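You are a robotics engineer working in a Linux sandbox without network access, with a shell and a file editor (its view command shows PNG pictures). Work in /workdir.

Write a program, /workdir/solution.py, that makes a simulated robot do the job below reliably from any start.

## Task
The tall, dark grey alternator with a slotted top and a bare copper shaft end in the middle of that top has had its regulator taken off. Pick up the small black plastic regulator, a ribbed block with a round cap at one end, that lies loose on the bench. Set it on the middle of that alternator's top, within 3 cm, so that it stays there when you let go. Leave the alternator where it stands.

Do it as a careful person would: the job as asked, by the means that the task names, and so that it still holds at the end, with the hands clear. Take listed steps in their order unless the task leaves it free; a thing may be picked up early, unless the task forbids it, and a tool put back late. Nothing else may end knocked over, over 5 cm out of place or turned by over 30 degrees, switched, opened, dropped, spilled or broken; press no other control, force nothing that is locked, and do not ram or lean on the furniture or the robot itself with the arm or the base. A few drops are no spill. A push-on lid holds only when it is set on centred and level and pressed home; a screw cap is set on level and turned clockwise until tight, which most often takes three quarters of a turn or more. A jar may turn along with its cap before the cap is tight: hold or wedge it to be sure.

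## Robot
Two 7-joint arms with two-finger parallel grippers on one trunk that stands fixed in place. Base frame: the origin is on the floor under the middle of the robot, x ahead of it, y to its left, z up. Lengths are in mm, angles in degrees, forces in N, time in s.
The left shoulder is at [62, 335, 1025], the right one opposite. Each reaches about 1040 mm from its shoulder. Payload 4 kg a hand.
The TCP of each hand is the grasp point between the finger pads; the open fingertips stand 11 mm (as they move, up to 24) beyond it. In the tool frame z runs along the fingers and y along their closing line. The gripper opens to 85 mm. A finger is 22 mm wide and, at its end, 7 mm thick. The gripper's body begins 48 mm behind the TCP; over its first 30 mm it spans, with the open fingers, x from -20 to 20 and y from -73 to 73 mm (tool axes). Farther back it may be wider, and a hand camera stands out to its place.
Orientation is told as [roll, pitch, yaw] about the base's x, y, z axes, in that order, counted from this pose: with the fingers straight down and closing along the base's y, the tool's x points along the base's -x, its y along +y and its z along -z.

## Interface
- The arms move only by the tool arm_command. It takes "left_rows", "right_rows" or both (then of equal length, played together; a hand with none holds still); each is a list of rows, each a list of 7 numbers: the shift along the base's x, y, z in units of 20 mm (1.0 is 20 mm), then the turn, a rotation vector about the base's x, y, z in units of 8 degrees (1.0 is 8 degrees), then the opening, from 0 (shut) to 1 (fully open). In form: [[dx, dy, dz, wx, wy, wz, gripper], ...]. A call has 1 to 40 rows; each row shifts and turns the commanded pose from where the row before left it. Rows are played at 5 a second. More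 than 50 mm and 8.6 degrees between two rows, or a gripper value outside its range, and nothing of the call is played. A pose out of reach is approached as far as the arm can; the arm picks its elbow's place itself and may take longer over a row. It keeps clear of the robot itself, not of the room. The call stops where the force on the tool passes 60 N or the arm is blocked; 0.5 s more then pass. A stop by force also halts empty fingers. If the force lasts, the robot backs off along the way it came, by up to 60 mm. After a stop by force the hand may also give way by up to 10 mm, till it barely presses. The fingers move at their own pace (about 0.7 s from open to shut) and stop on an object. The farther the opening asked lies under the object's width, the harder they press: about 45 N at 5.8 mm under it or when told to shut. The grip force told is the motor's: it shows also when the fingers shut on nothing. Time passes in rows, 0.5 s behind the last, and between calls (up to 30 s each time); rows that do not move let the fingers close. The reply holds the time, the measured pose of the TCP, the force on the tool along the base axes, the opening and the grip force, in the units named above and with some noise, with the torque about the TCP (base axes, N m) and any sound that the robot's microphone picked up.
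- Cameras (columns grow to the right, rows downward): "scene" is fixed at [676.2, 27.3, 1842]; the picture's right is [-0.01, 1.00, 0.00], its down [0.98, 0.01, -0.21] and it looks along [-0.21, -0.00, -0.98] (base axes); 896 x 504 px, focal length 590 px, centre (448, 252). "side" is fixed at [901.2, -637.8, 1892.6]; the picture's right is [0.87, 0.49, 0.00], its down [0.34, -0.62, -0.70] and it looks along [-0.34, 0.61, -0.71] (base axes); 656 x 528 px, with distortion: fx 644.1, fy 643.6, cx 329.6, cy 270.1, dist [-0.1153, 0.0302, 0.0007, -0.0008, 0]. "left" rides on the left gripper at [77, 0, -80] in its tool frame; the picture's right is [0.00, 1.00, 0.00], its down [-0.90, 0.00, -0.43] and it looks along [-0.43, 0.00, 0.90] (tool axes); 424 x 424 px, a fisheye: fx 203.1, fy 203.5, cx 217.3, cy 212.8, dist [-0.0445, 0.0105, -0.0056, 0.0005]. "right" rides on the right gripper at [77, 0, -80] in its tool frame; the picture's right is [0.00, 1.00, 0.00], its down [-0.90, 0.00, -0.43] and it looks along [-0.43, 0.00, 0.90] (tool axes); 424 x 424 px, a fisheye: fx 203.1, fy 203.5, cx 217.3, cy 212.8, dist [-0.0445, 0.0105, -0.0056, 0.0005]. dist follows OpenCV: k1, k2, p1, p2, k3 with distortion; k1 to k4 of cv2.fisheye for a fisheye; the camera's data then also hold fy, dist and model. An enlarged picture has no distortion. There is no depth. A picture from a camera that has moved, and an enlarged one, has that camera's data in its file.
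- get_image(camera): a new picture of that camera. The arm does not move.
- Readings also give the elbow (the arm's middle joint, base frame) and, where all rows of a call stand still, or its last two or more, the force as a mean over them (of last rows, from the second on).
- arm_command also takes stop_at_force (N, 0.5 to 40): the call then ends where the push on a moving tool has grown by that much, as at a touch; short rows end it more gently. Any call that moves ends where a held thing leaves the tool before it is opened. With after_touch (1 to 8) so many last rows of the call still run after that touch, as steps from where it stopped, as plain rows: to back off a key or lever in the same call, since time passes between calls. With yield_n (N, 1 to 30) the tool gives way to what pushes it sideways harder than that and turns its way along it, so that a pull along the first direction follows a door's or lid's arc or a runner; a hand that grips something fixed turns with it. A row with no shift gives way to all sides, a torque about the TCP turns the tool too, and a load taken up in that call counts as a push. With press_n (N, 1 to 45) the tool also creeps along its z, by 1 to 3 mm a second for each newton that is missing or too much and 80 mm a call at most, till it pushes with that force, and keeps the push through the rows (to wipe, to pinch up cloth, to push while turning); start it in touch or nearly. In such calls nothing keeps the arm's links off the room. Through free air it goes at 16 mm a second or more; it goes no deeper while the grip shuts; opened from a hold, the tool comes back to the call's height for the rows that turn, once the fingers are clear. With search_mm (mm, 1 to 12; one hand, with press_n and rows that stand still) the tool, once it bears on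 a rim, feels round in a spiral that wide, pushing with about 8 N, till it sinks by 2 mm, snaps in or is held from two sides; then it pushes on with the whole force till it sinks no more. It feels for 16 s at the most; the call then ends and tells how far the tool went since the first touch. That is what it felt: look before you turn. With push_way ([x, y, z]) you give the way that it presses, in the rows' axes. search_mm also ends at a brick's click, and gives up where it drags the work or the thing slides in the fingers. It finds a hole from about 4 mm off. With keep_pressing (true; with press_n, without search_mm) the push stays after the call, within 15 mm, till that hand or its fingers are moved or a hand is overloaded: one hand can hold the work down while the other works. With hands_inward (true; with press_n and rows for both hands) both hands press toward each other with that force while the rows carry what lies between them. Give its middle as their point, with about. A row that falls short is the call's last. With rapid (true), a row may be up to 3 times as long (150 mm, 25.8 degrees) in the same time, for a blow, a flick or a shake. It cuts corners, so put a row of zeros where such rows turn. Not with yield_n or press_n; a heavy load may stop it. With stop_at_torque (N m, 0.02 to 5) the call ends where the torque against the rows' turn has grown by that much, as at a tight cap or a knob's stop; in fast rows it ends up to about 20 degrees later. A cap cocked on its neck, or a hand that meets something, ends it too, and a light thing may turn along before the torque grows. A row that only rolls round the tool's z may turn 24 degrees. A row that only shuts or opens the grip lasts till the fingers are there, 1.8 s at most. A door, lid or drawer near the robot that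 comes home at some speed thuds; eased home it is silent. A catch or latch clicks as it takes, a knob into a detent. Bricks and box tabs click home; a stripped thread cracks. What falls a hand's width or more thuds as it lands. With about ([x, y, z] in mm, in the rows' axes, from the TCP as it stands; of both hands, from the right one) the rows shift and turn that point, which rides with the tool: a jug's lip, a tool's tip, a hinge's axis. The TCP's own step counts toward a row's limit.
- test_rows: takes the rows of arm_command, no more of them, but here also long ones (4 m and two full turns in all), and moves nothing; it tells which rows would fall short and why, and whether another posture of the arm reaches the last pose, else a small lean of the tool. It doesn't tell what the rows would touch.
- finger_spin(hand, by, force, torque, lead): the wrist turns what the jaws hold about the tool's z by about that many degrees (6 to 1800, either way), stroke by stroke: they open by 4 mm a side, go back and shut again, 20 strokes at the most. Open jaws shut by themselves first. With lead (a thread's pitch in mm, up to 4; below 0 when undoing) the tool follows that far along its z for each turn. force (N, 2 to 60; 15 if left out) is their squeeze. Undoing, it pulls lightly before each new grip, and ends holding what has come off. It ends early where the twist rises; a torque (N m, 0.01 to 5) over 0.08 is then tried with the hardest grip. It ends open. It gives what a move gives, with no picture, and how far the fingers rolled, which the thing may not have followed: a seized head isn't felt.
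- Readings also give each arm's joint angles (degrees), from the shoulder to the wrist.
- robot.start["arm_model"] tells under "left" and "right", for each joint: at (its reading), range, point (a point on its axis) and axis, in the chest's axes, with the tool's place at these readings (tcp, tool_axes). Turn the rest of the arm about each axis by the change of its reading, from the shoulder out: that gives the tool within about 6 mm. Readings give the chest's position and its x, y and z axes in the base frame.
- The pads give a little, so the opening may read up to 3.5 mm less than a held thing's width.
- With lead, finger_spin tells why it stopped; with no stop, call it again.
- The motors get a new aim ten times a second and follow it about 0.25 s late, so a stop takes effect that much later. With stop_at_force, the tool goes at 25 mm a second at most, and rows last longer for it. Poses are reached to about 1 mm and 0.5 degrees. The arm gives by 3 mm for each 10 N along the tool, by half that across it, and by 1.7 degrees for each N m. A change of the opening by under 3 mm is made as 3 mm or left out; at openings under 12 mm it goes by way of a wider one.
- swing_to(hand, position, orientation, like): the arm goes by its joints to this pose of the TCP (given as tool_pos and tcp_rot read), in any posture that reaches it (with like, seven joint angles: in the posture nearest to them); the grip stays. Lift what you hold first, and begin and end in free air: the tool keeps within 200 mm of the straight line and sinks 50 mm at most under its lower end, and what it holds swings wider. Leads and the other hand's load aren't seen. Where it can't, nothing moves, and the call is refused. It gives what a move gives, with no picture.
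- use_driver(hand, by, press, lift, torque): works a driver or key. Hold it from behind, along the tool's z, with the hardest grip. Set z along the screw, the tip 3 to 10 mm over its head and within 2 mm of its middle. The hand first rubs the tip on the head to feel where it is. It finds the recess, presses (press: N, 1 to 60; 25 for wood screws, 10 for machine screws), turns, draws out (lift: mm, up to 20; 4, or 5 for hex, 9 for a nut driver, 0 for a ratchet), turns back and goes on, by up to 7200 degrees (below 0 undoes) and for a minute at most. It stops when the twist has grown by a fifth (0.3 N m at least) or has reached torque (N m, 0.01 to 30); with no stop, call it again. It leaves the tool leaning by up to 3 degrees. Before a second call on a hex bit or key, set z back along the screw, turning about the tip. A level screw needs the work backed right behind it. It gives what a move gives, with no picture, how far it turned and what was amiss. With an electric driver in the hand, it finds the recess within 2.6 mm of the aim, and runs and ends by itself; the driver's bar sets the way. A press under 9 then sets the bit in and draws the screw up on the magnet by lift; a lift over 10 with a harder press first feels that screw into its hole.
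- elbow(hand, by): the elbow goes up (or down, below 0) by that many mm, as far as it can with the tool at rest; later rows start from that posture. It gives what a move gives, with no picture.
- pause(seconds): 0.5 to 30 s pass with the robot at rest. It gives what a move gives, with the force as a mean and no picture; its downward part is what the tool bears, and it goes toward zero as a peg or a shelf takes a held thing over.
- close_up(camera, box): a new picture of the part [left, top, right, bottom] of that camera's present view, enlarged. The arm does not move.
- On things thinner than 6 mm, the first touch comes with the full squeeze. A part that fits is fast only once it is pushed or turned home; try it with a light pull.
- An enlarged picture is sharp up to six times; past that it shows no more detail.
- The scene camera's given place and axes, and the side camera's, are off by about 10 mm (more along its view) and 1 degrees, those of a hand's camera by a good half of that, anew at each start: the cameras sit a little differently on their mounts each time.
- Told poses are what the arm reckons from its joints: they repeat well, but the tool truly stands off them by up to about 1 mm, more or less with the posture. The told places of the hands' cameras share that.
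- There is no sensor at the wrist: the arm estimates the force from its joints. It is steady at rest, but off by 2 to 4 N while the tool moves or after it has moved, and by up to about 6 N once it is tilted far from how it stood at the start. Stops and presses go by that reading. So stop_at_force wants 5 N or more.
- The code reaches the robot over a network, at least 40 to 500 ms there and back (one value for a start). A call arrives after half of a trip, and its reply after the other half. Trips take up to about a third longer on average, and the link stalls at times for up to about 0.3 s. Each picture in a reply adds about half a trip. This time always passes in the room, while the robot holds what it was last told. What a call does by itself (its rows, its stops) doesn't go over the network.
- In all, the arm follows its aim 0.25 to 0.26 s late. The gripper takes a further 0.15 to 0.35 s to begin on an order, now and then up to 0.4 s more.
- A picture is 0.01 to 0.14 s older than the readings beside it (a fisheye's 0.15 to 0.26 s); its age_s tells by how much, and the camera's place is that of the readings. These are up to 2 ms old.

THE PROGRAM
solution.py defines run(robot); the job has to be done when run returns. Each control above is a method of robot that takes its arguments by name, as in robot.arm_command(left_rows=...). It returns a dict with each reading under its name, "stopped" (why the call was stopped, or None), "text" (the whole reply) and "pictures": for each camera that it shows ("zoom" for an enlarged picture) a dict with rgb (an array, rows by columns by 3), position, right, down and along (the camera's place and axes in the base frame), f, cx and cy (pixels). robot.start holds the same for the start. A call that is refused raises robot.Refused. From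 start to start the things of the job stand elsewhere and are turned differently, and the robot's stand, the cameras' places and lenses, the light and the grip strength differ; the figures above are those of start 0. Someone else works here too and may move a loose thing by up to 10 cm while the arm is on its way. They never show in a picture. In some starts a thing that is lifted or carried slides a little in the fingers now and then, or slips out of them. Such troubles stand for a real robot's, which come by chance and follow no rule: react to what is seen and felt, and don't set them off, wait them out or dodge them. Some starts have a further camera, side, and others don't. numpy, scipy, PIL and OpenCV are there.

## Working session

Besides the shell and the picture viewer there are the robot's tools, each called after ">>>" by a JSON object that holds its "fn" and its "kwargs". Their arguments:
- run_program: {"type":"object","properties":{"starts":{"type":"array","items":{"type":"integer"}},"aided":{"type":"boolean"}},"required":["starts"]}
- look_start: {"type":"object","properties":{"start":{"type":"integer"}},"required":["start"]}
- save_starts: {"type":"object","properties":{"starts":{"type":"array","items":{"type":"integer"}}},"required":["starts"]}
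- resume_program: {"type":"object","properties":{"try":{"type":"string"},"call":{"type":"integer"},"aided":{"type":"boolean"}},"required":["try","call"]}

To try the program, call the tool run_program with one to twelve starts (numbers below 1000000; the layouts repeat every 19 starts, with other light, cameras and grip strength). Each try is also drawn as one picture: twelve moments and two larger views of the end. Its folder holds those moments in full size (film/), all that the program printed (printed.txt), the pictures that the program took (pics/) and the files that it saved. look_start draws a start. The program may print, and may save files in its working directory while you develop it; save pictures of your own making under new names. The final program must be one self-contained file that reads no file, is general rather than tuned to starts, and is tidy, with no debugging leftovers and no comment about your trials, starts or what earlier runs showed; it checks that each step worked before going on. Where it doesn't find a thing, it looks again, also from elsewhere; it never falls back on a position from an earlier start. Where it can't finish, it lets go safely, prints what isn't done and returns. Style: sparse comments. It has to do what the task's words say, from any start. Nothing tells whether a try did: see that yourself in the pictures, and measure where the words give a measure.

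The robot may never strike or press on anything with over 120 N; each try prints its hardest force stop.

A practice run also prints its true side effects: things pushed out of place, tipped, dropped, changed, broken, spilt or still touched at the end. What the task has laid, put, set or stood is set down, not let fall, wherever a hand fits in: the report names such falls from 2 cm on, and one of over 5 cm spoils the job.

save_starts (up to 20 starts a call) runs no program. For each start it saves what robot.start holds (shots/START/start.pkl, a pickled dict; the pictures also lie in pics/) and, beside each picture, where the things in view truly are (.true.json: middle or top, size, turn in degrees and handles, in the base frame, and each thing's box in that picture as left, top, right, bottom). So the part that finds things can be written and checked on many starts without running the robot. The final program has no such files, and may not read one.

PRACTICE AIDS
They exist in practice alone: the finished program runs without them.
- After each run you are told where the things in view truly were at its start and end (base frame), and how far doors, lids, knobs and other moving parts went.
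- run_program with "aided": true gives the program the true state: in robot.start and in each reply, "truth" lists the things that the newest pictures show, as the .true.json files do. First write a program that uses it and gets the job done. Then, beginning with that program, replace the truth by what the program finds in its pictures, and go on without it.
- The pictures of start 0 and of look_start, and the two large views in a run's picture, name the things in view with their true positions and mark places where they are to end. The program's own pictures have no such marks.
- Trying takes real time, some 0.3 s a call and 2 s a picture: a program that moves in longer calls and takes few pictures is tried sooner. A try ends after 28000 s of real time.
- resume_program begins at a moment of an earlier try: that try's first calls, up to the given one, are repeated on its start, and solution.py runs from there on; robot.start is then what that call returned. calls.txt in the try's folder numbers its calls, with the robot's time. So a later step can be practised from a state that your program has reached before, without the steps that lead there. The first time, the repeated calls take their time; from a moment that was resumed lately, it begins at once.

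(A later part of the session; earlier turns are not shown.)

View /workdir/pics/m0.png

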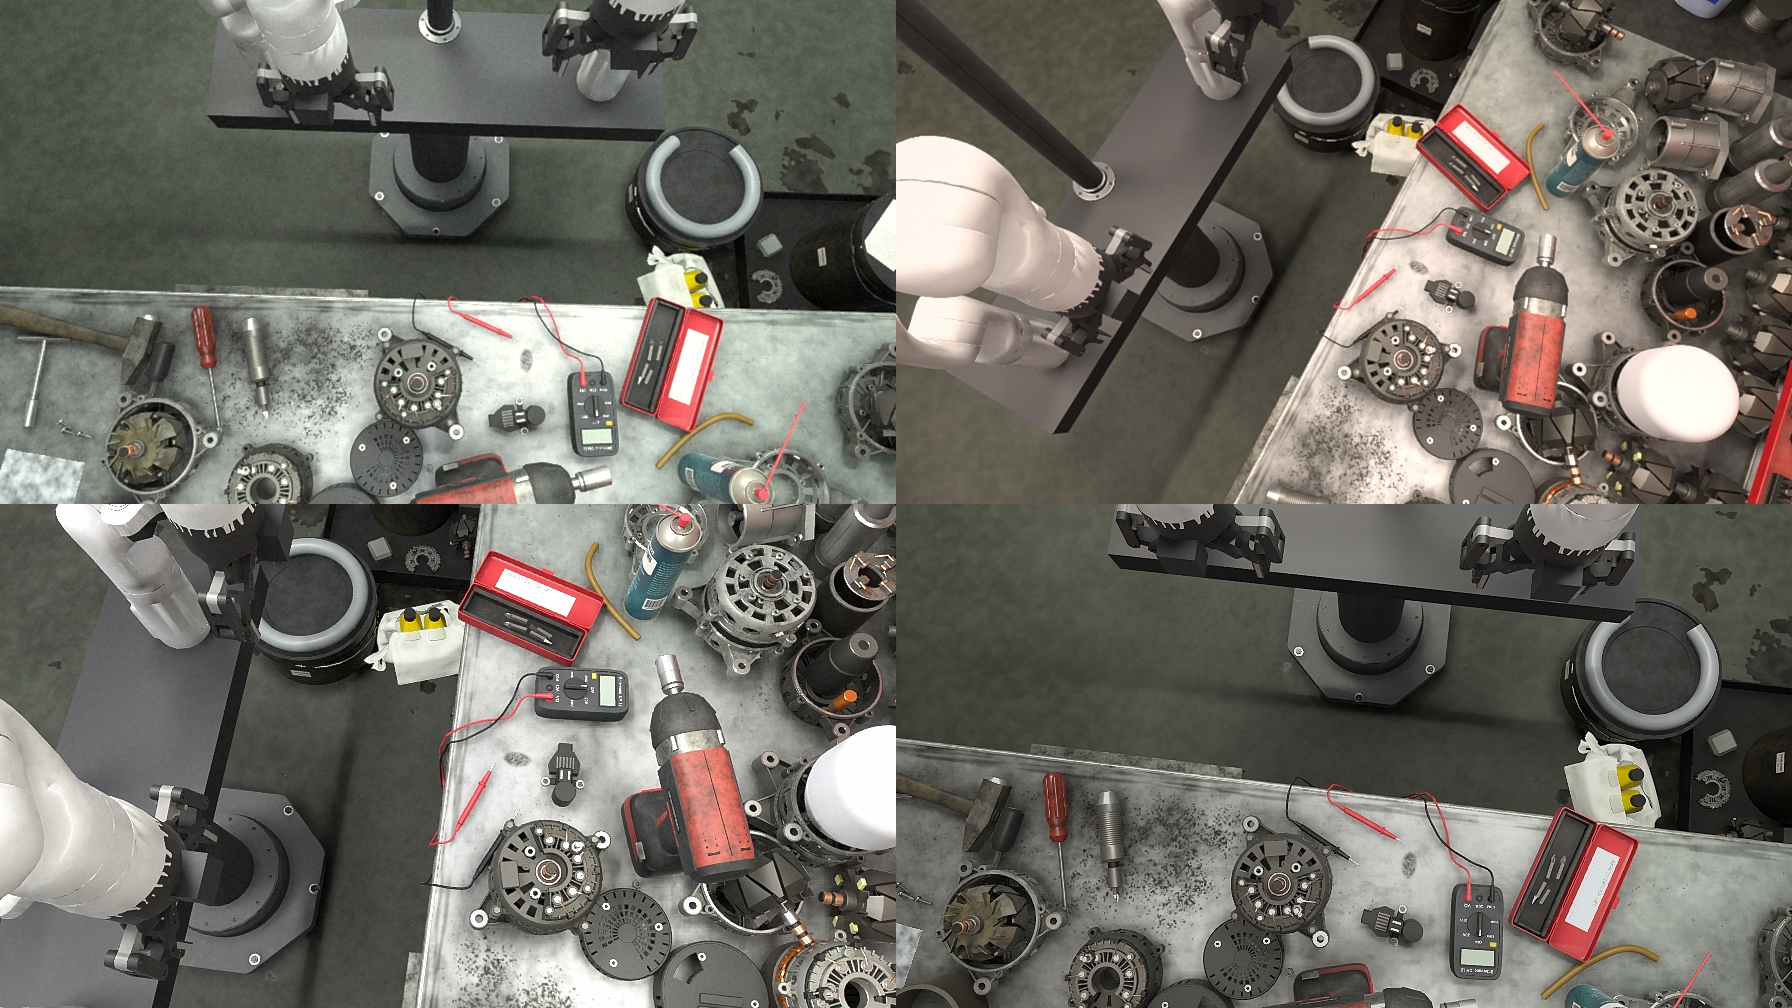

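View /workdir/pics/m4.png

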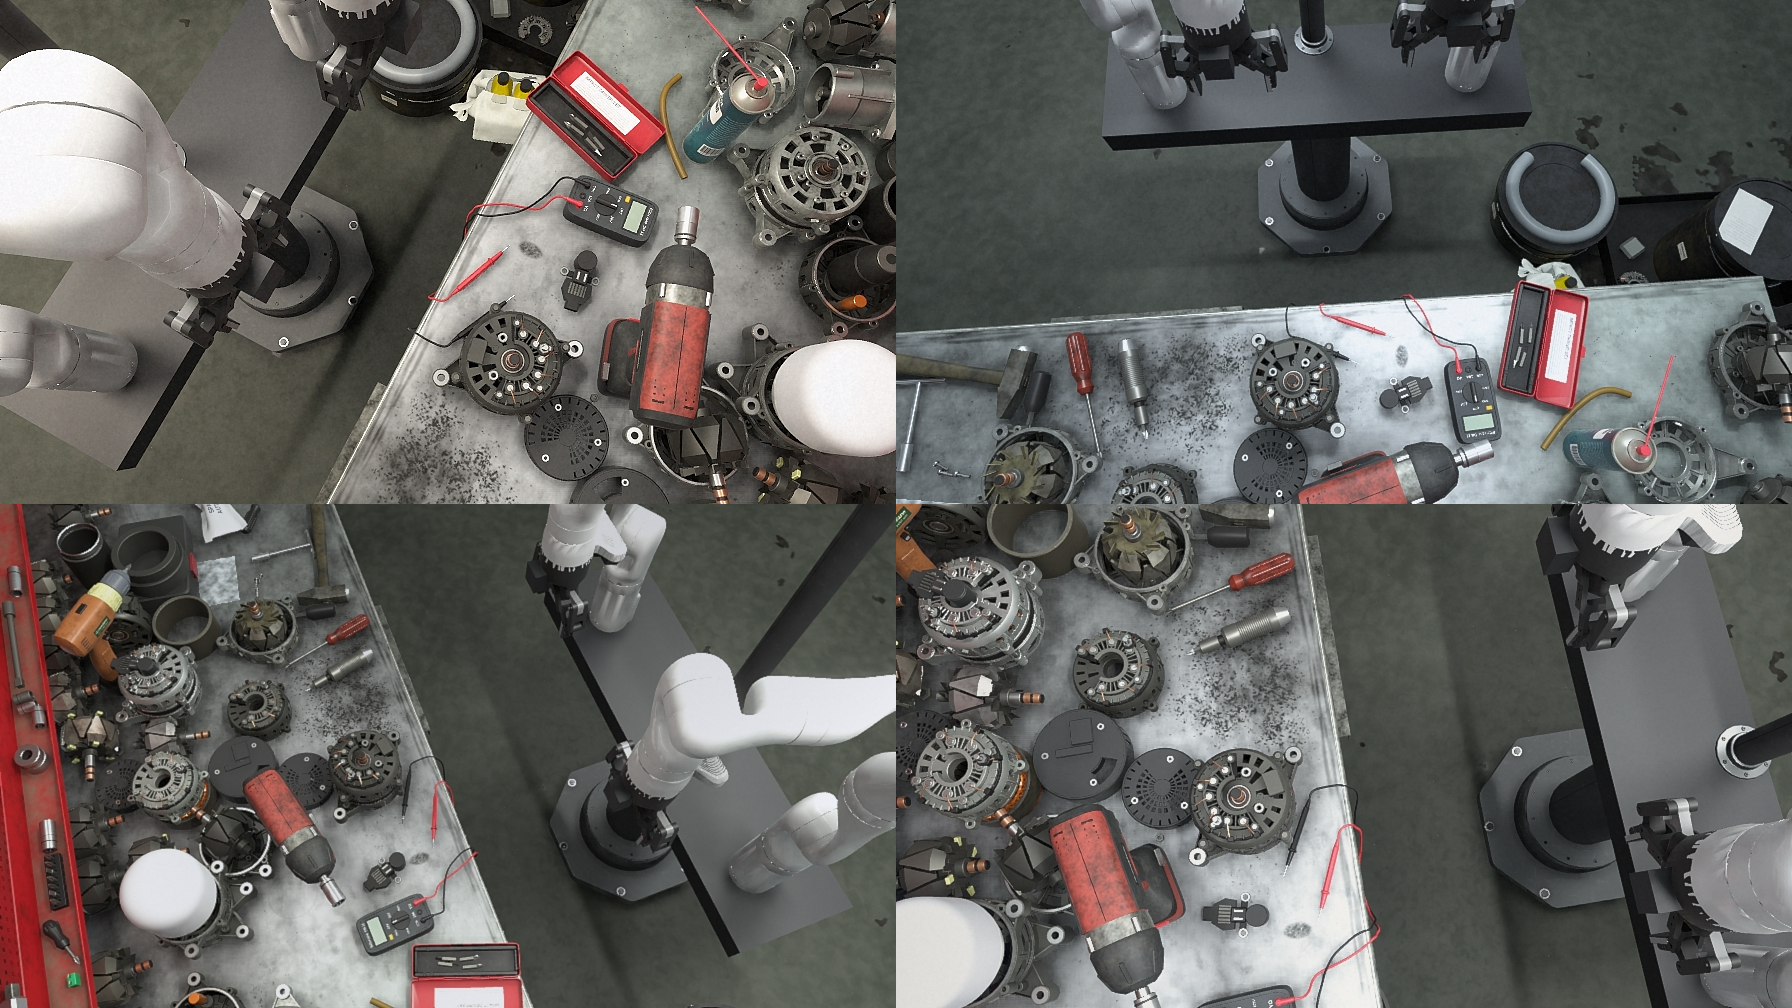

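View /workdir/pics/m12.png

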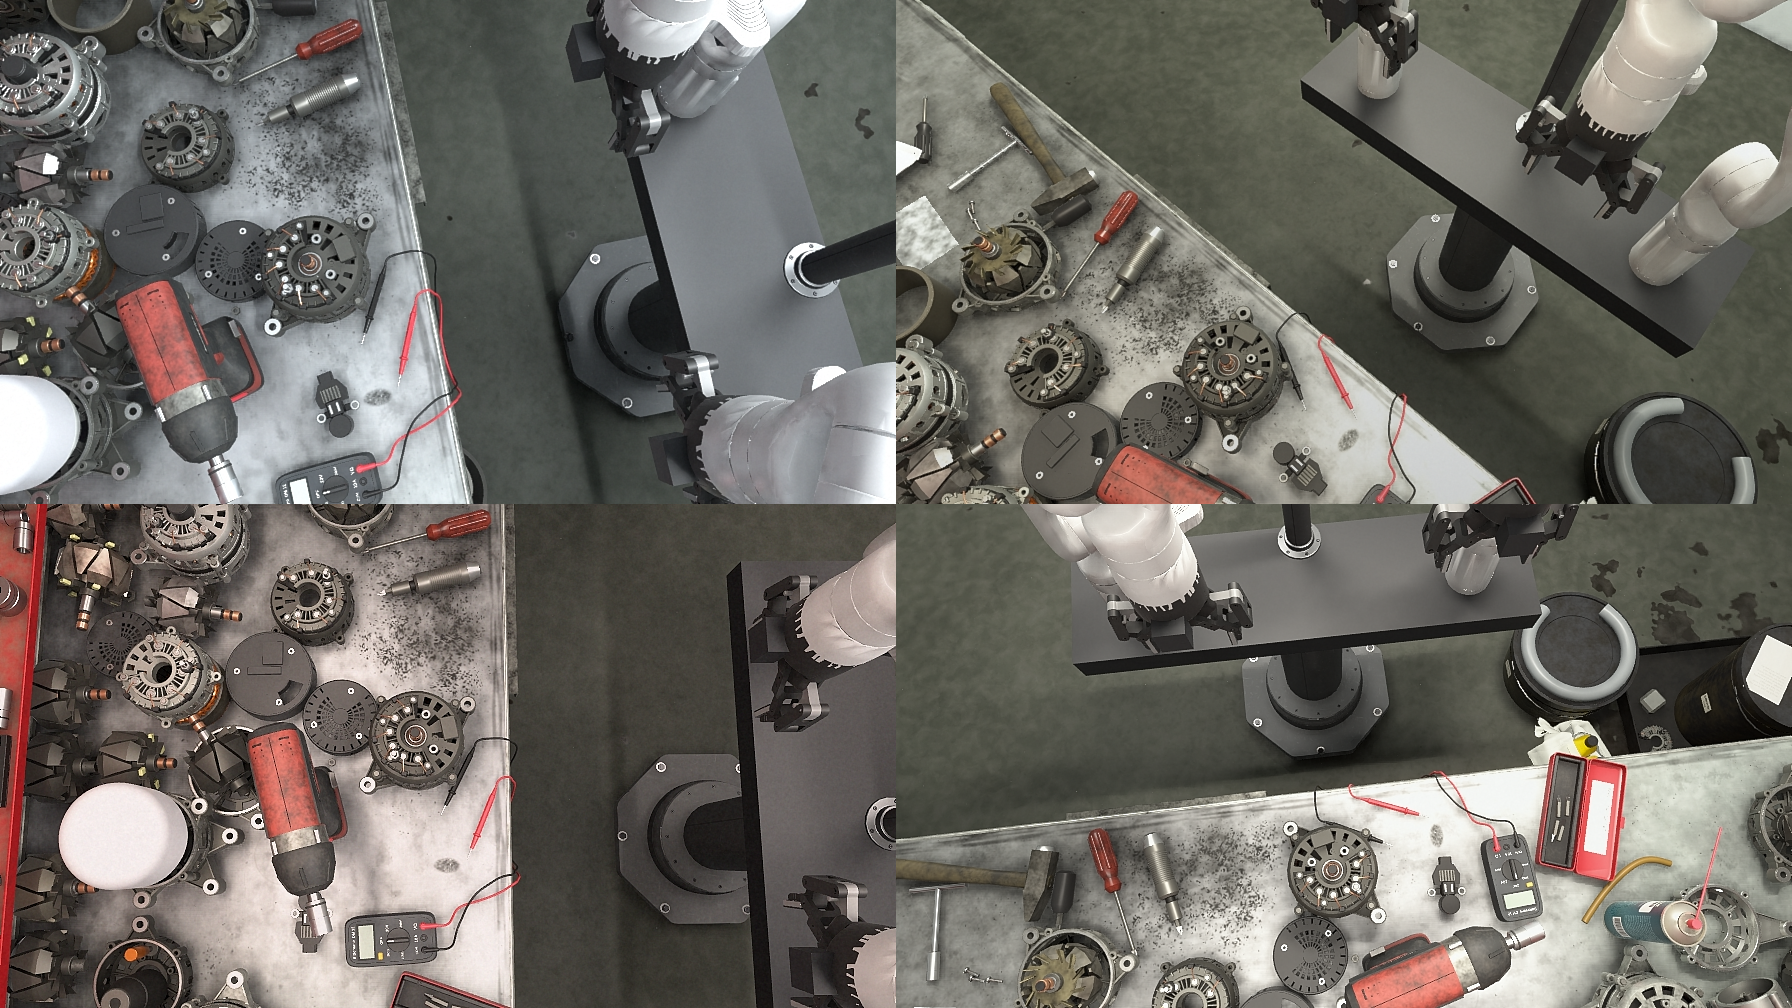

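View /workdir/pics/m16.png

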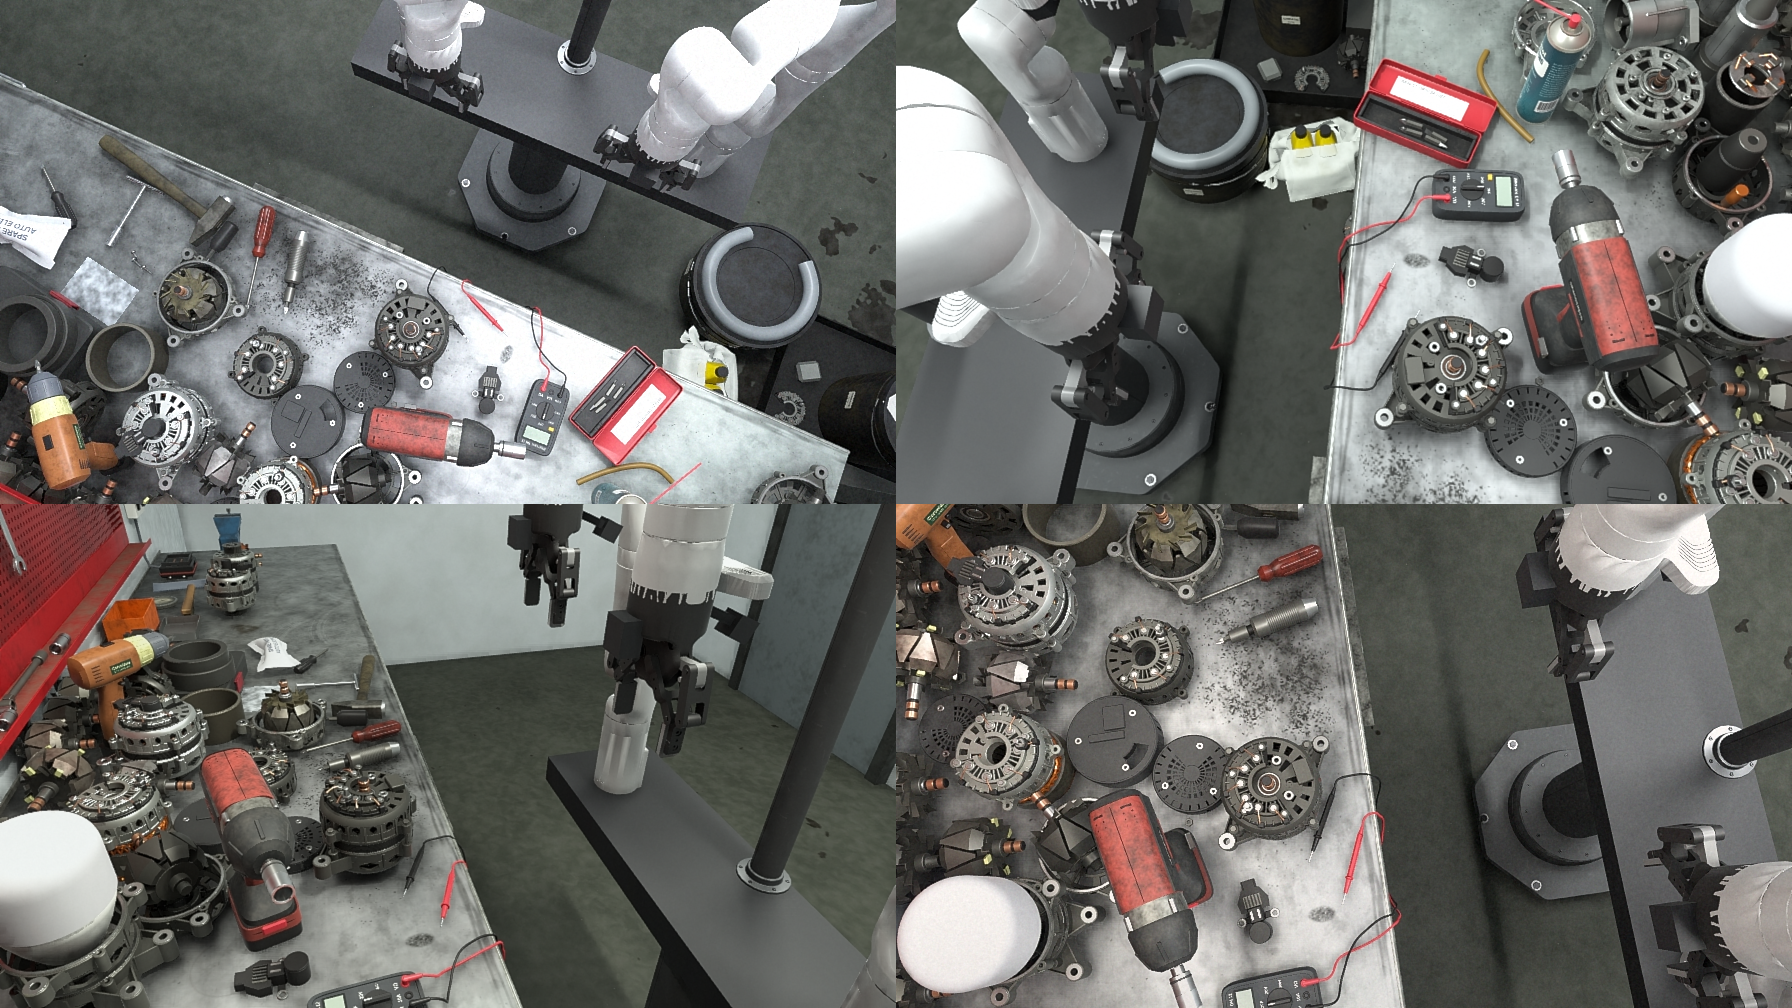

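```bash
cd /workdir; cat > solution.py <<'EOF'
import numpy as np
def run(robot):
    s = robot.start
    print(s.keys())
    print(s['truth'] if 'truth' in s else None)
    import json
    for cam in ['scene','side']:
        p = s['pictures'][cam]
        tr = s['truth']
        things = tr['things'] if isinstance(tr, dict) and 'things' in tr else tr
        for name, half in (('spare regulator', 70), ('dirty alternator', 110)):
            t = [x for x in things if x['name']==name][0]
            d = np.array(t['centre'])-p['position']
            z = d@p['along']
            u = p['cx']+p['f']*(d@p['right'])/z; v = p['cy']+p['f']*(d@p['down'])/z
            h = half*p['f']/z
            r = robot.close_up(camera=cam, box=[int(u-h),int(v-h),int(u+h),int(v+h)])
            print(r['text'])
            print({k:(v if k!='rgb' else v.shape) for k,v in r['pictures']['zoom'].items()})
EOF
```

```text
(no output)
```

>>> {"fn": "run_program", "kwargs": {"starts": [0], "aided": true}}

```text
start 0: the program ran to its end; ended at 2 s after 4 calls; force stops 0; side effects: none; picture: runs/002_start0/film.png
truly, at the start (base frame, mm): spare regulator middle [724.0, 144.0, 894.0], turned 9.0 degrees; dirty alternator middle [675.0, -8.0, 956.0], turned -78.0 degrees; black test probe middle [619.0, 39.0, 885.0], turned -26.0 degrees; red test probe middle [584.0, 101.0, 885.0], turned -22.0 degrees; hand impact driver middle [659.0, -264.0, 895.0], turned -75.0 degrees
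truly, at the end (base frame, mm): spare regulator middle [724.0, 144.0, 894.0], turned 9.0 degrees; dirty alternator middle [675.0, -8.0, 956.0], turned -78.0 degrees; black test probe middle [619.0, 39.0, 885.0], turned -26.0 degrees; red test probe middle [584.0, 101.0, 885.0], turned -22.0 degrees; hand impact driver middle [659.0, -264.0, 895.0], turned -75.0 degrees
dict_keys(['stopped', 'text', 'clock', 'left_tool_pos', 'left_tcp_rot', 'left_ft_force', 'left_moment', 'left_grip_width', 'left_grasp_force', 'left_joint angles', 'left_elbow', 'right_tool_pos', 'right_tcp_rot', 'right_ft_force', 'right_moment', 'right_grip_width', 'right_grasp_force', 'right_joint angles', 'right_elbow', 'chest position', 'chest axes', 'truth', 'pictures', 'arm_model'])
[{'name': 'spare regulator', 'centre': [724.0, 144.0, 894.0], 'size': [61.0, 87.0, 28.0], 'yaw': 9.0, 'tilt': 0, 'foot_top_z': [880.0, 908.0]}, {'name': 'dirty alternator', 'centre': [675.0, -8.0, 956.0], 'size': [137.0, 183.0, 152.0], 'yaw': -78.0, 'tilt': 0, 'foot_top_z': [880.0, 1032.0]}, {'name': 'black test probe', 'centre': [619.0, 39.0, 885.0], 'size': [13.0, 13.0, 112.0], 'yaw': -26.0, 'tilt': 92, 'foot_top_z': [875.0, 896.0]}, {'name': 'red test probe', 'centre': [584.0, 101.0, 885.0], 'size': [13.0, 13.0, 112.0], 'yaw': -22.0, 'tilt': 92, 'foot_top_z': [875.0, 896.0]}, {'name': 'hand impact driver', 'centre': [659.0, -264.0, 895.0], 'size': [32.0, 30.0, 161.0], 'yaw': -75.0, 'tilt': 90, 'foot_top_z': [880.0, 910.0]}]
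5.60 times; it has an f, cx and cy of its own
{'position': array([ 676.2,   27.3, 1842. ]), 'right': array([-0.0111,  0.9999,  0.    ]), 'down': array([ 0.9778,  0.0109, -0.2091]), 'along': array([-0.2091, -0.0023, -0.9779]), 'f': 3304.8, 'cx': 33.6, 'cy': -632.8, 'age_s': 0.027, 'rgb': (504, 896, 3)}
3.38 times; it has an f, cx and cy of its own
{'position': array([ 676.2,   27.3, 1842. ]), 'right': array([-0.0111,  0.9999,  0.    ]), 'down': array([ 0.9778,  0.0109, -0.2091]), 'along': array([-0.2091, -0.0023, -0.9779]), 'f': 1996.2, 'cx': 530.9, 'cy': -169.1, 'age_s': 0.033, 'rgb': (504, 896, 3)}
7.21 times; it has an f, cx and cy of its own
{'position': array([ 901.2, -637.8, 1892.6]), 'right': array([0.8745, 0.4851, 0.    ]), 'down': array([ 0.3449, -0.6217, -0.7032]), 'along': array([-0.3411,  0.6149, -0.711 ]), 'f': 4643.0, 'cx': -510.6, 'cy': -310.0, 'age_s': 0.048, 'rgb': (527, 656, 3)}
4.15 times; it has an f, cx and cy of its own
{'position': array([ 901.2, -637.8, 1892.6]), 'right': array([0.8745, 0.4851, 0.    ]), 'down': array([ 0.3449, -0.6217, -0.7032]), 'along': array([-0.3411,  0.6149, -0.711 ]), 'f': 2673.7, 'cx': 71.9, 'cy': -186.8, 'age_s': 0.047, 'rgb': (527, 656, 3)}
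```

```bash
cd /workdir; ls -R runs/002_start0 | head -40; python3 -c "
from PIL import Image
import glob
fs=sorted(glob.glob('runs/002_start0/pics/*zoom*.png'));print(fs)
im=Image.new('RGB',(896*2,504+528))
for j,f in enumerate(fs): im.paste(Image.open(f),((j%2)*896,(j//2)*504))
im.save('pics/a.png')"
```

```text
runs/002_start0:
calls.txt
film
film.png
pics
printed.txt
solution.py

runs/002_start0/film:
00_0s.png
01_0s.png
02_0s.png
03_0s.png
04_0s.png
05_0s.png
06_2s.png
07_2s.png
08_2s.png
09_2s.png
10_2s.png
11_2s.png

runs/002_start0/pics:
000_left.json
000_left.png
000_right.json
000_right.png
000_scene.json
000_scene.png
000_side.json
000_side.png
001_zoom.json
001_zoom.png
002_zoom.json
002_zoom.png
003_zoom.json
003_zoom.png
004_zoom.json
004_zoom.png
['runs/002_start0/pics/001_zoom.png', 'runs/002_start0/pics/002_zoom.png', 'runs/002_start0/pics/003_zoom.png', 'runs/002_start0/pics/004_zoom.png']
```

View /workdir/pics/a.png

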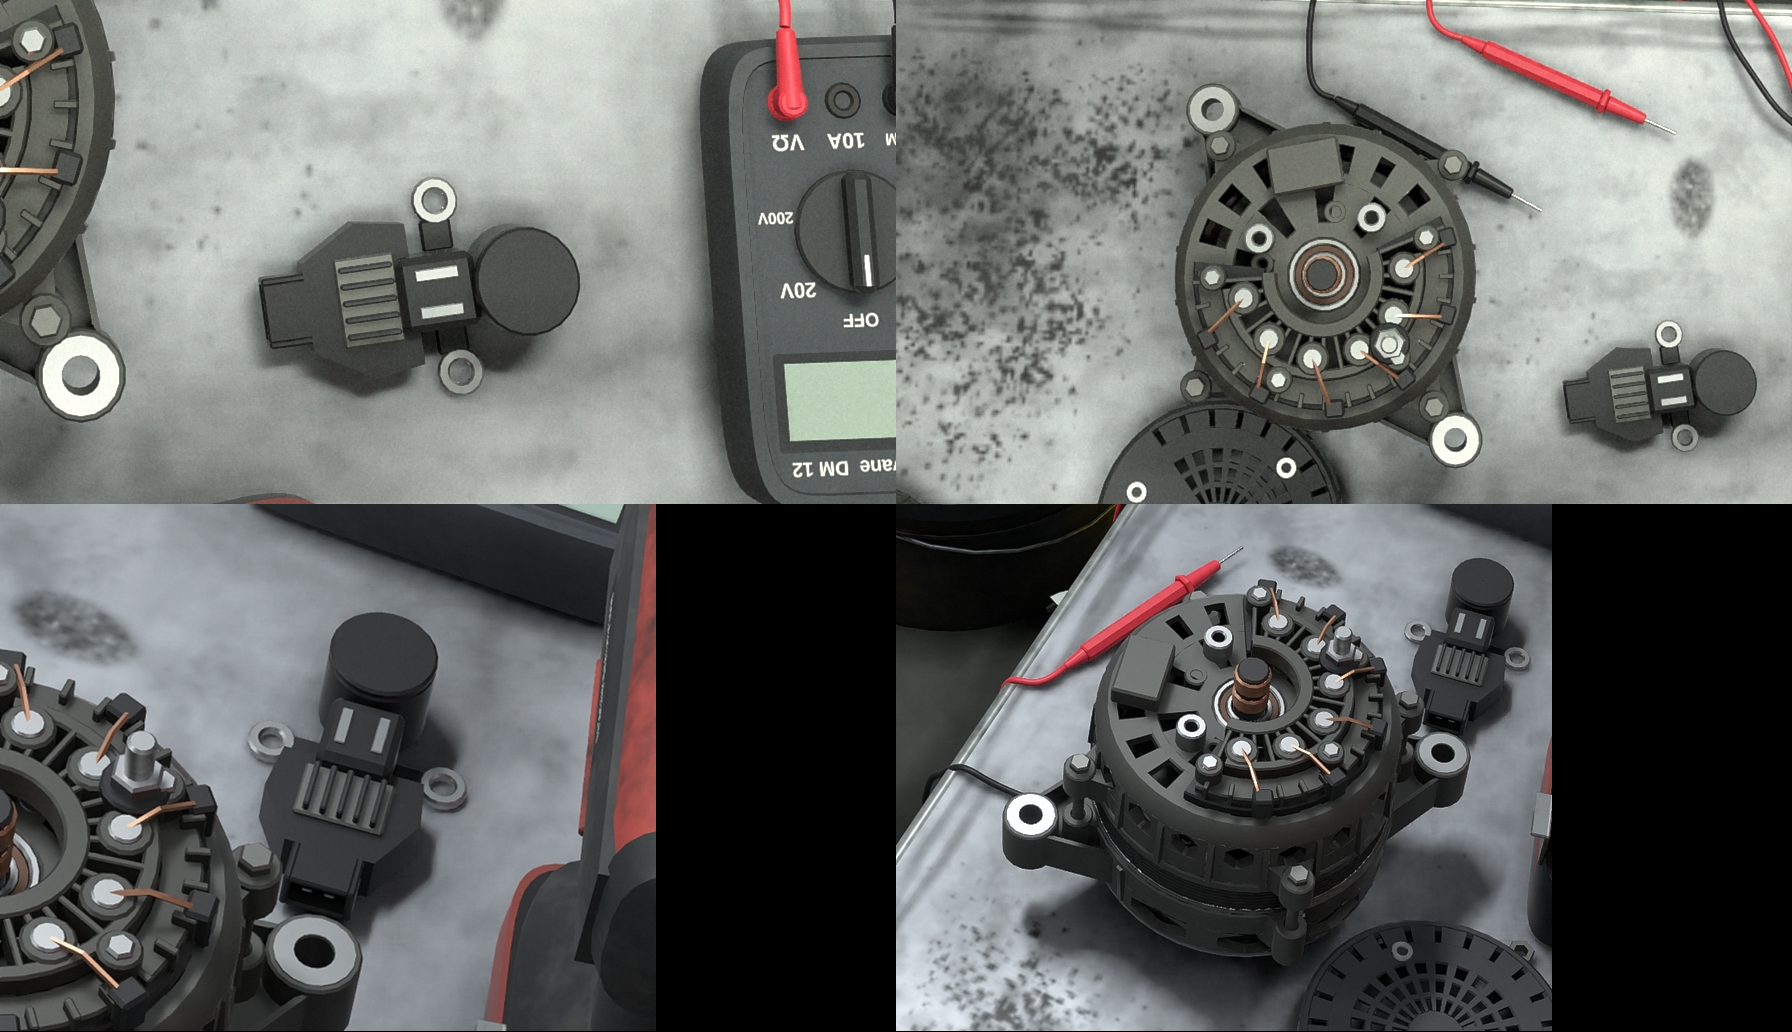

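```bash
mkdir -p /workdir/dev; cd /workdir; cat > dev/base.py <<'EOF'
import numpy as np
from scipy.spatial.transform import Rotation as Rot
R0 = np.diag([-1.0, 1.0, -1.0])
def rpy2R(r): return Rot.from_euler('xyz', r, degrees=True).as_matrix() @ R0
def R2rpy(R): return Rot.from_matrix(R @ R0).as_euler('xyz', degrees=True)
class Arm:
    def __init__(s, robot, hand):
        s.robot, s.hand, s.last, s.grip = robot, hand, robot.start, 1.0
    @property
    def p(s): return np.array(s.last[s.hand+'_tool_pos'], float)
    @property
    def R(s): return rpy2R(s.last[s.hand+'_tcp_rot'])
    def rows(s, p, R=None, step=40, turn=8):
        d = np.array(p, float)-s.p
        w = np.zeros(3) if R is None else Rot.from_matrix(R @ s.R.T).as_rotvec(degrees=True)
        n = max(1, int(np.ceil(max(np.linalg.norm(d)/step, np.linalg.norm(w)/turn))))
        return [[*map(float, d/n/20), *map(float, w/n/8), s.grip]]*n
    def play(s, rows, **k):
        s.last = s.robot.arm_command(**{s.hand+'_rows': rows}, **k)
        return s.last
    def go(s, p, R=None, step=40, turn=8, **k):
        rows = s.rows(p, R, step, turn)
        for i in range(0, len(rows), 40):
            r = s.play(rows[i:i+40], **k)
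            if r['stopped']: break
        return r
    def jaws(s, mm, n=4):
        s.grip = mm/85
        return s.play([[0,0,0,0,0,0,s.grip]]*n)
    def show(s, tag=''):
        r = s.last; h = s.hand
        print(tag, r['clock'], r[h+'_tool_pos'], r[h+'_tcp_rot'], 'F', r[h+'_ft_force'], 'M', r[h+'_moment'], 'w', r[h+'_grip_width'], r[h+'_grasp_force'], r[h+'_joint angles'], r['stopped'])
def thing(r, name):
    t = [x for x in r.get('truth', []) if x['name'] == name]
    return t[0] if t else None
def zoom(robot, cam, c, half):
    p = robot.start['pictures'][cam]
    d = np.array(c)-p['position']; z = d@p['along']
    u = p['cx']+p['f']*(d@p['right'])/z; v = p['cy']+p['f']*(d@p['down'])/z
    h = half*p['f']/z
    return robot.close_up(camera=cam, box=[int(u-h), int(v-h), int(u+h), int(v+h)])
EOF
cat dev/base.py > solution.py; cat >> solution.py <<'EOF'
def run(robot):
    import pickle
    a = Arm(robot, 'left')
    out = []
    r = a.go([600, 150, 1300], rpy2R([0,-45,0])); print(r['text']); print(r['pictures'].keys())
    for spin in (0, 45, 90, 135, 180):
        R = rpy2R([0,-90,0]) @ Rot.from_euler('z', -spin, degrees=True).as_matrix()
        a.go([760, 30, 1300], R); a.show()
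        r = robot.get_image(camera='scene')
        out.append((a.p, a.R, r['pictures']['scene']))
    pickle.dump(out, open('grip.pkl','wb'))
EOF
```

```text
(no output)
```

>>> {"fn": "run_program", "kwargs": {"starts": [0], "aided": true}}

```text
start 0: the program ran to its end; ended at 15 s after 11 calls; force stops 0; side effects: none; picture: runs/003_start0/film.png
truly, at the start (base frame, mm): spare regulator middle [724.0, 144.0, 894.0], turned 9.0 degrees; dirty alternator middle [675.0, -8.0, 956.0], turned -78.0 degrees; black test probe middle [619.0, 39.0, 885.0], turned -26.0 degrees; red test probe middle [584.0, 101.0, 885.0], turned -22.0 degrees; hand impact driver middle [659.0, -264.0, 895.0], turned -75.0 degrees
truly, at the end (base frame, mm): spare regulator middle [724.0, 144.0, 894.0], turned 9.0 degrees; dirty alternator middle [675.0, -8.0, 956.0], turned -78.0 degrees; cordless impact wrench middle [820.0, 93.0, 1013.0], turned 105.0 degrees; wrench socket middle [787.0, 213.0, 1070.0], turned to 0.0 degrees (shut 0.0, open 360.0); wrench trigger middle [816.0, 104.0, 1020.0], slid to -0.0 (shut 0.0, open 7.0); big LED bulb middle [1029.0, 122.0, 996.0], turned -90.0 degrees; claw rotor middle [951.0, 7.0, 944.0], turned -120.0 degrees; wrench battery middle [824.0, 76.0, 901.0], turned 105.0 degrees; vented cover middle [789.0, -55.0, 891.0], turned -82.0 degrees; small nut middle [804.0, 10.0, 882.0], turned -90.0 degrees; black test probe middle [619.0, 39.0, 885.0], turned -26.0 degrees; red test probe middle [584.0, 101.0, 885.0], turned -22.0 degrees; rear housing middle [1019.0, -100.0, 980.0], turned 60.0 degrees; front housing middle [928.0, 35.0, 900.0], turned -90.0 degrees; hand impact driver middle [659.0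, -264.0, 895.0], turned -75.0 degrees; plain cover middle [893.0, -116.0, 898.0], turned -89.0 degrees
truly, parts that move: wrench socket turns from 0 (shut) to 360 (open) degrees: 0 at the start, 0 to 0 on the way, 0 at the end; wrench trigger slides from 0 (shut) to 7 (open) mm: -0 at the start, -0 to -0 on the way, -0 at the end; red spray button slides from 0 (shut) to 2 (open) mm: -0 at the start, -0 to -0 on the way, -0 at the end; multimeter dial turns from -100 (shut) to 100 (open) degrees: 0 at the start, 0 to 0 on the way, 0 at the end
clock: 2.4
left_tool_pos: [599.3, 149.6, 1299.8]
left_tcp_rot: [0.0, -44.6, 0.0]
left_ft_force: [0.7, 1.0, 0.1]
left_moment: [0.15, 0.14, -0.12]
left_grip_width: 85.2
left_grasp_force: 0.0
left_joint angles: [26.0, 9.0, -3.9, 66.4, 23.0, 65.7, 148.4]
left_elbow: [120.9, 306.0, 1440.1]
right_tool_pos: [359.2, -113.5, 1182.9]
right_tcp_rot: [0.0, -0.1, -0.1]
right_ft_force: [-0.2, -1.3, 0.1]
right_moment: [0.16, -0.05, -0.04]
right_grip_width: 85.2
right_grasp_force: 0.1
right_joint angles: [34.7, 8.1, -1.3, 72.5, 0.2, 99.3, 144.0]
right_elbow: [110.9, -300.9, 1441.1]
left joints allow a turn about the tool's z of: [30.0, -330.0]
chest position: [-0.2, 0.2, 1024.8]
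chest axes: [[1.0, 0.0, 0.0], [0.0, 1.0, 0.0], [0.0, 0.0, 1.0]]
dict_keys([])
 5.0 [760.1, 31.1, 1300.1] [-131.0, -89.8, 131.0] F [0.6, 3.6, 1.1] M [0.4, 0.2, -0.51] w 85.2 0.0 [48.8, 27.7, 18.1, 81.4, 109.4, 34.5, 56.9] None
 7.4 [761.1, 30.2, 1300.2] [-90.5, -45.0, 90.3] F [0.1, 1.9, 0.9] M [0.56, 0.16, -0.11] w 85.2 0.0 [44.3, 27.5, 11.1, 81.2, 111.1, 37.1, 13.2] None
 9.8 [759.0, 29.2, 1299.7] [-89.6, 0.0, 90.1] F [-0.2, 2.6, 0.6] M [0.37, 0.11, -0.34] w 85.2 0.0 [40.4, 27.3, 4.5, 80.6, 110.2, 39.3, -28.2] None
 12.3 [760.4, 30.6, 1300.1] [-90.3, 45.0, 89.8] F [-0.6, 2.0, 0.8] M [0.43, 0.2, -0.12] w 85.2 0.0 [36.1, 27.6, -1.9, 80.8, 113.1, 41.8, -73.4] None
 14.7 [760.8, 30.5, 1299.0] [153.9, 90.0, -26.1] F [0.1, 2.2, 2.2] M [0.43, 0.37, -0.31] w 85.2 0.1 [31.8, 27.9, -8.7, 80.7, 114.3, 44.0, -116.9] None
```

```bash
cd /workdir; cat > dev/g.py <<'EOF'
import pickle, numpy as np, cv2
out=pickle.load(open('runs/003_start0/grip.pkl','rb'))
ims=[]
for k,ax in ((0,1),(2,0),(4,1)):
    p,R,c=out[k]
    S=2
    zz,ww=np.meshgrid(np.arange(-340,50,1/S),np.arange(-150,150,1/S))
    P=p+zz[...,None]*R[:,2]+ww[...,None]*R[:,ax]
    d=P-c['position']; z=d@c['along']
    u=c['cx']+c['f']*(d@c['right'])/z; v=c['cy']+c['f']*(d@c['down'])/z
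    im=cv2.remap(c['rgb'],u.astype('f4'),v.astype('f4'),cv2.INTER_CUBIC)
    im=(255*(im/255.)**0.6).astype('u1')
    for zv in range(-300,50,50):
        x=int((zv+340)*S); cv2.line(im,(x,0),(x,600),(255,255,0),1); cv2.putText(im,str(zv),(x,12),0,.4,(255,255,0))
    for wv in range(-100,150,50):
        y=int((wv+150)*S); cv2.line(im,(0,y),(780,y),(0,255,255),1); cv2.putText(im,'xy'[ax]+str(wv),(0,y),0,.4,(0,255,255))
    ims.append(im)
ims.append(cv2.resize(out[2][2]['rgb'],(780,600)))
cv2.imwrite('pics/a.png',np.vstack([np.hstack(ims[:2]),np.hstack(ims[2:])])[...,::-1])
EOF
python3 dev/g.py
```

```text
(no output)
```

View /workdir/pics/a.png

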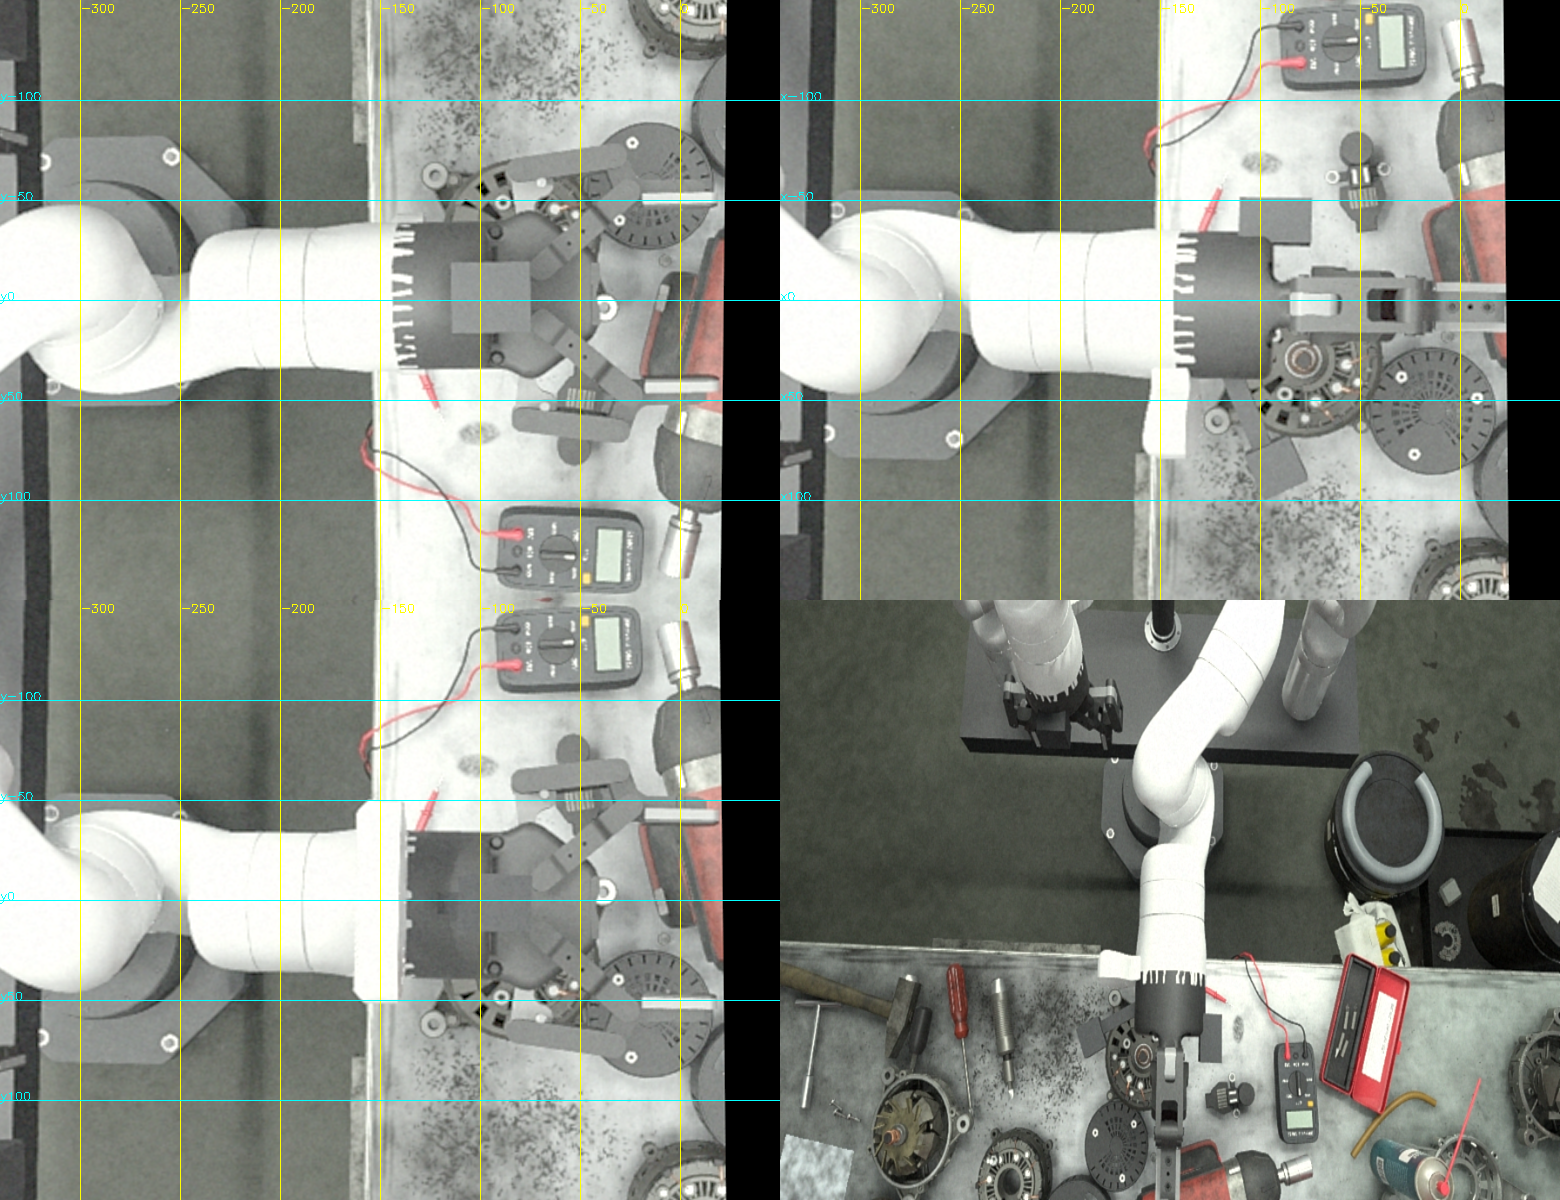

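```bash
cd /workdir; cat dev/base.py > solution.py; cat >> solution.py <<'EOF'
def run(robot):
    import pickle
    a = Arm(robot, 'left')
    c = np.array([675., -8.])
    R = rpy2R([0,0,0])
    a.go([640, 60, 1200], R); a.jaws(0)
    a.go([620, 170, 960], R)
    a.go([620, 170, 890], R, step=4, stop_at_force=6); a.show('bench')
    a.go([620, 170, 1100], R)
    out = []
    for i, dx in enumerate(range(-50, 51, 10)):
        line = []
        for dy in range(-50, 51, 10):
            p = c+[dx, dy]
            a.go([*p, 1064], R)
            r = a.go([*p, 1010], R, step=3, stop_at_force=6)
            out.append((dx, dy, a.p, r['left_ft_force'], r['stopped']))
            line.append(round(a.p[2]-24, 1))
            a.go([*p, 1064], R)
        print(dx, line)
    print(r['text'])
    a.go([640, 60, 1200], R)
    pickle.dump(out, open('probe.pkl','wb'))
EOF
```

```text
(no output)
```

>>> {"fn": "run_program", "kwargs": {"starts": [0], "aided": true}}

```text
start 0: the program ran to its end; ended at 613 s after 369 calls; force stops 0; side effects: none; picture: runs/004_start0/film.png
truly, at the start (base frame, mm): spare regulator middle [724.0, 144.0, 894.0], turned 9.0 degrees; dirty alternator middle [675.0, -8.0, 956.0], turned -78.0 degrees; black test probe middle [619.0, 39.0, 885.0], turned -26.0 degrees; red test probe middle [584.0, 101.0, 885.0], turned -22.0 degrees; hand impact driver middle [659.0, -264.0, 895.0], turned -75.0 degrees
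truly, at the end (base frame, mm): spare regulator middle [724.0, 144.0, 894.0], turned 9.0 degrees; dirty alternator middle [683.0, -6.0, 956.0], turned -84.0 degrees; cordless impact wrench middle [820.0, 93.0, 1013.0], turned 105.0 degrees; black test probe middle [619.0, 39.0, 885.0], turned -26.0 degrees; vented cover middle [789.0, -55.0, 891.0], turned -82.0 degrees; red test probe middle [584.0, 101.0, 885.0], turned -22.0 degrees; small nut middle [804.0, 10.0, 882.0], turned -90.0 degrees; wrench battery middle [824.0, 76.0, 901.0], turned 105.0 degrees; wrench socket middle [787.0, 213.0, 1070.0], turned to 0.0 degrees (shut 0.0, open 360.0); multimeter dial middle [703.0, 262.0, 915.0], turned to 0.0 degrees (shut -100.0, open 100.0); red test lead middle [552.0, 135.0, 831.0]; claw rotor middle [951.0, 7.0, 944.0], turned -120.0 degrees; digital multimeter middle [712.0, 263.0, 901.0], turned -86.0 degrees; black test lead middle [552.0, 104.0, 806.0]; front housing middle [928.0, 35.0, 900.0], turned -90.0 degrees; plain cover middle [893.0, -116.0, 898.0], turned -89.0 degrees
truly, parts that move: wrench socket turns from 0 (shut) to 360 (open) degrees: 0 at the start, 0 to 0 on the way, 0 at the end; wrench trigger slides from 0 (shut) to 7 (open) mm: -0 at the start, -0 to -0 on the way, -0 at the end; multimeter dial turns from -100 (shut) to 100 (open) degrees: 0 at the start, 0 to 0 on the way, 0 at the end
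.5), np.float64(1009.6), np.float64(1009.5), np.float64(1009.7), np.float64(1012.4)]
0 [np.float64(1014.5), np.float64(1011.9), np.float64(1008.8), np.float64(1006.0), np.float64(1003.6), np.float64(1003.0), np.float64(1004.0), np.float64(1004.2), np.float64(1005.6), np.float64(1010.7), np.float64(1010.6)]
10 [np.float64(1010.5), np.float64(1009.7), np.float64(1010.3), np.float64(1009.8), np.float64(1008.6), np.float64(1008.4), np.float64(1007.4), np.float64(1007.7), np.float64(1009.6), np.float64(1010.7), np.float64(1011.4)]
20 [np.float64(1010.5), np.float64(1010.5), np.float64(1010.5), np.float64(1010.4), np.float64(1010.6), np.float64(1010.6), np.float64(1010.6), np.float64(1010.6), np.float64(1010.7), np.float64(1010.6), np.float64(1010.7)]
30 [np.float64(1010.8), np.float64(1010.9), np.float64(1011.1), np.float64(1011.2), np.float64(1012.1), np.float64(1012.2), np.float64(1012.1), np.float64(1012.1), np.float64(1012.2), np.float64(1011.7), np.float64(1011.3)]
40 [np.float64(1011.7), np.float64(1012.0), np.float64(1012.1), np.float64(1012.4), np.float64(1012.5), np.float64(1012.7), np.float64(1012.8), np.float64(1013.1), np.float64(1012.5), np.float64(1013.0), np.float64(1013.3)]
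50 [np.float64(1013.5), np.float64(1013.4), np.float64(1013.4), np.float64(1013.5), np.float64(1013.7), np.float64(1013.7), np.float64(1013.6), np.float64(1013.7), np.float64(1013.8), np.float64(1013.9), np.float64(1014.3)]
clock: 610.1
left_tool_pos: [680.7, 12.2, 1038.3]
left_tcp_rot: [-3.8, -5.5, -1.6]
left_ft_force: [-7.8, -4.4, 0.9]
left_moment: [-0.1, 0.26, -0.14]
left_grip_width: 0.0
left_grasp_force: 35.2
left_joint angles: [28.2, 65.1, -147.6, 1.2, 146.4, 109.3, 152.5]
left_elbow: [403.1, 165.0, 1205.1]
left hand out of reach, approached as far as the arm can: row 3 (row 3: joint 3, 4, 5 at its end (1 is at the shoulder); short by 4.0 mm and 1.0 degrees)
right_tool_pos: [358.9, -113.4, 1183.3]
right_tcp_rot: [0.0, -0.1, -0.1]
right_ft_force: [0.2, -0.8, 0.0]
right_moment: [-0.04, 0.09, 0.02]
right_grip_width: 85.2
right_grasp_force: 0.0
right_joint angles: [34.5, 8.1, -1.5, 72.5, 0.2, 99.3, 143.9]
right_elbow: [111.9, -300.9, 1441.3]
left joints allow a turn about the tool's z of: [20.0, -320.0]
chest position: [-0.2, -0.2, 1024.6]
chest axes: [[1.0, 0.0, 0.0003], [0.0, 1.0, 0.0002], [-0.0003, -0.0002, 1.0]]
stopped in row 4 (left hand): the force on the tool changed by as much as was asked; the commanded pose now lies on the row's line, as far along as the tool got
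```

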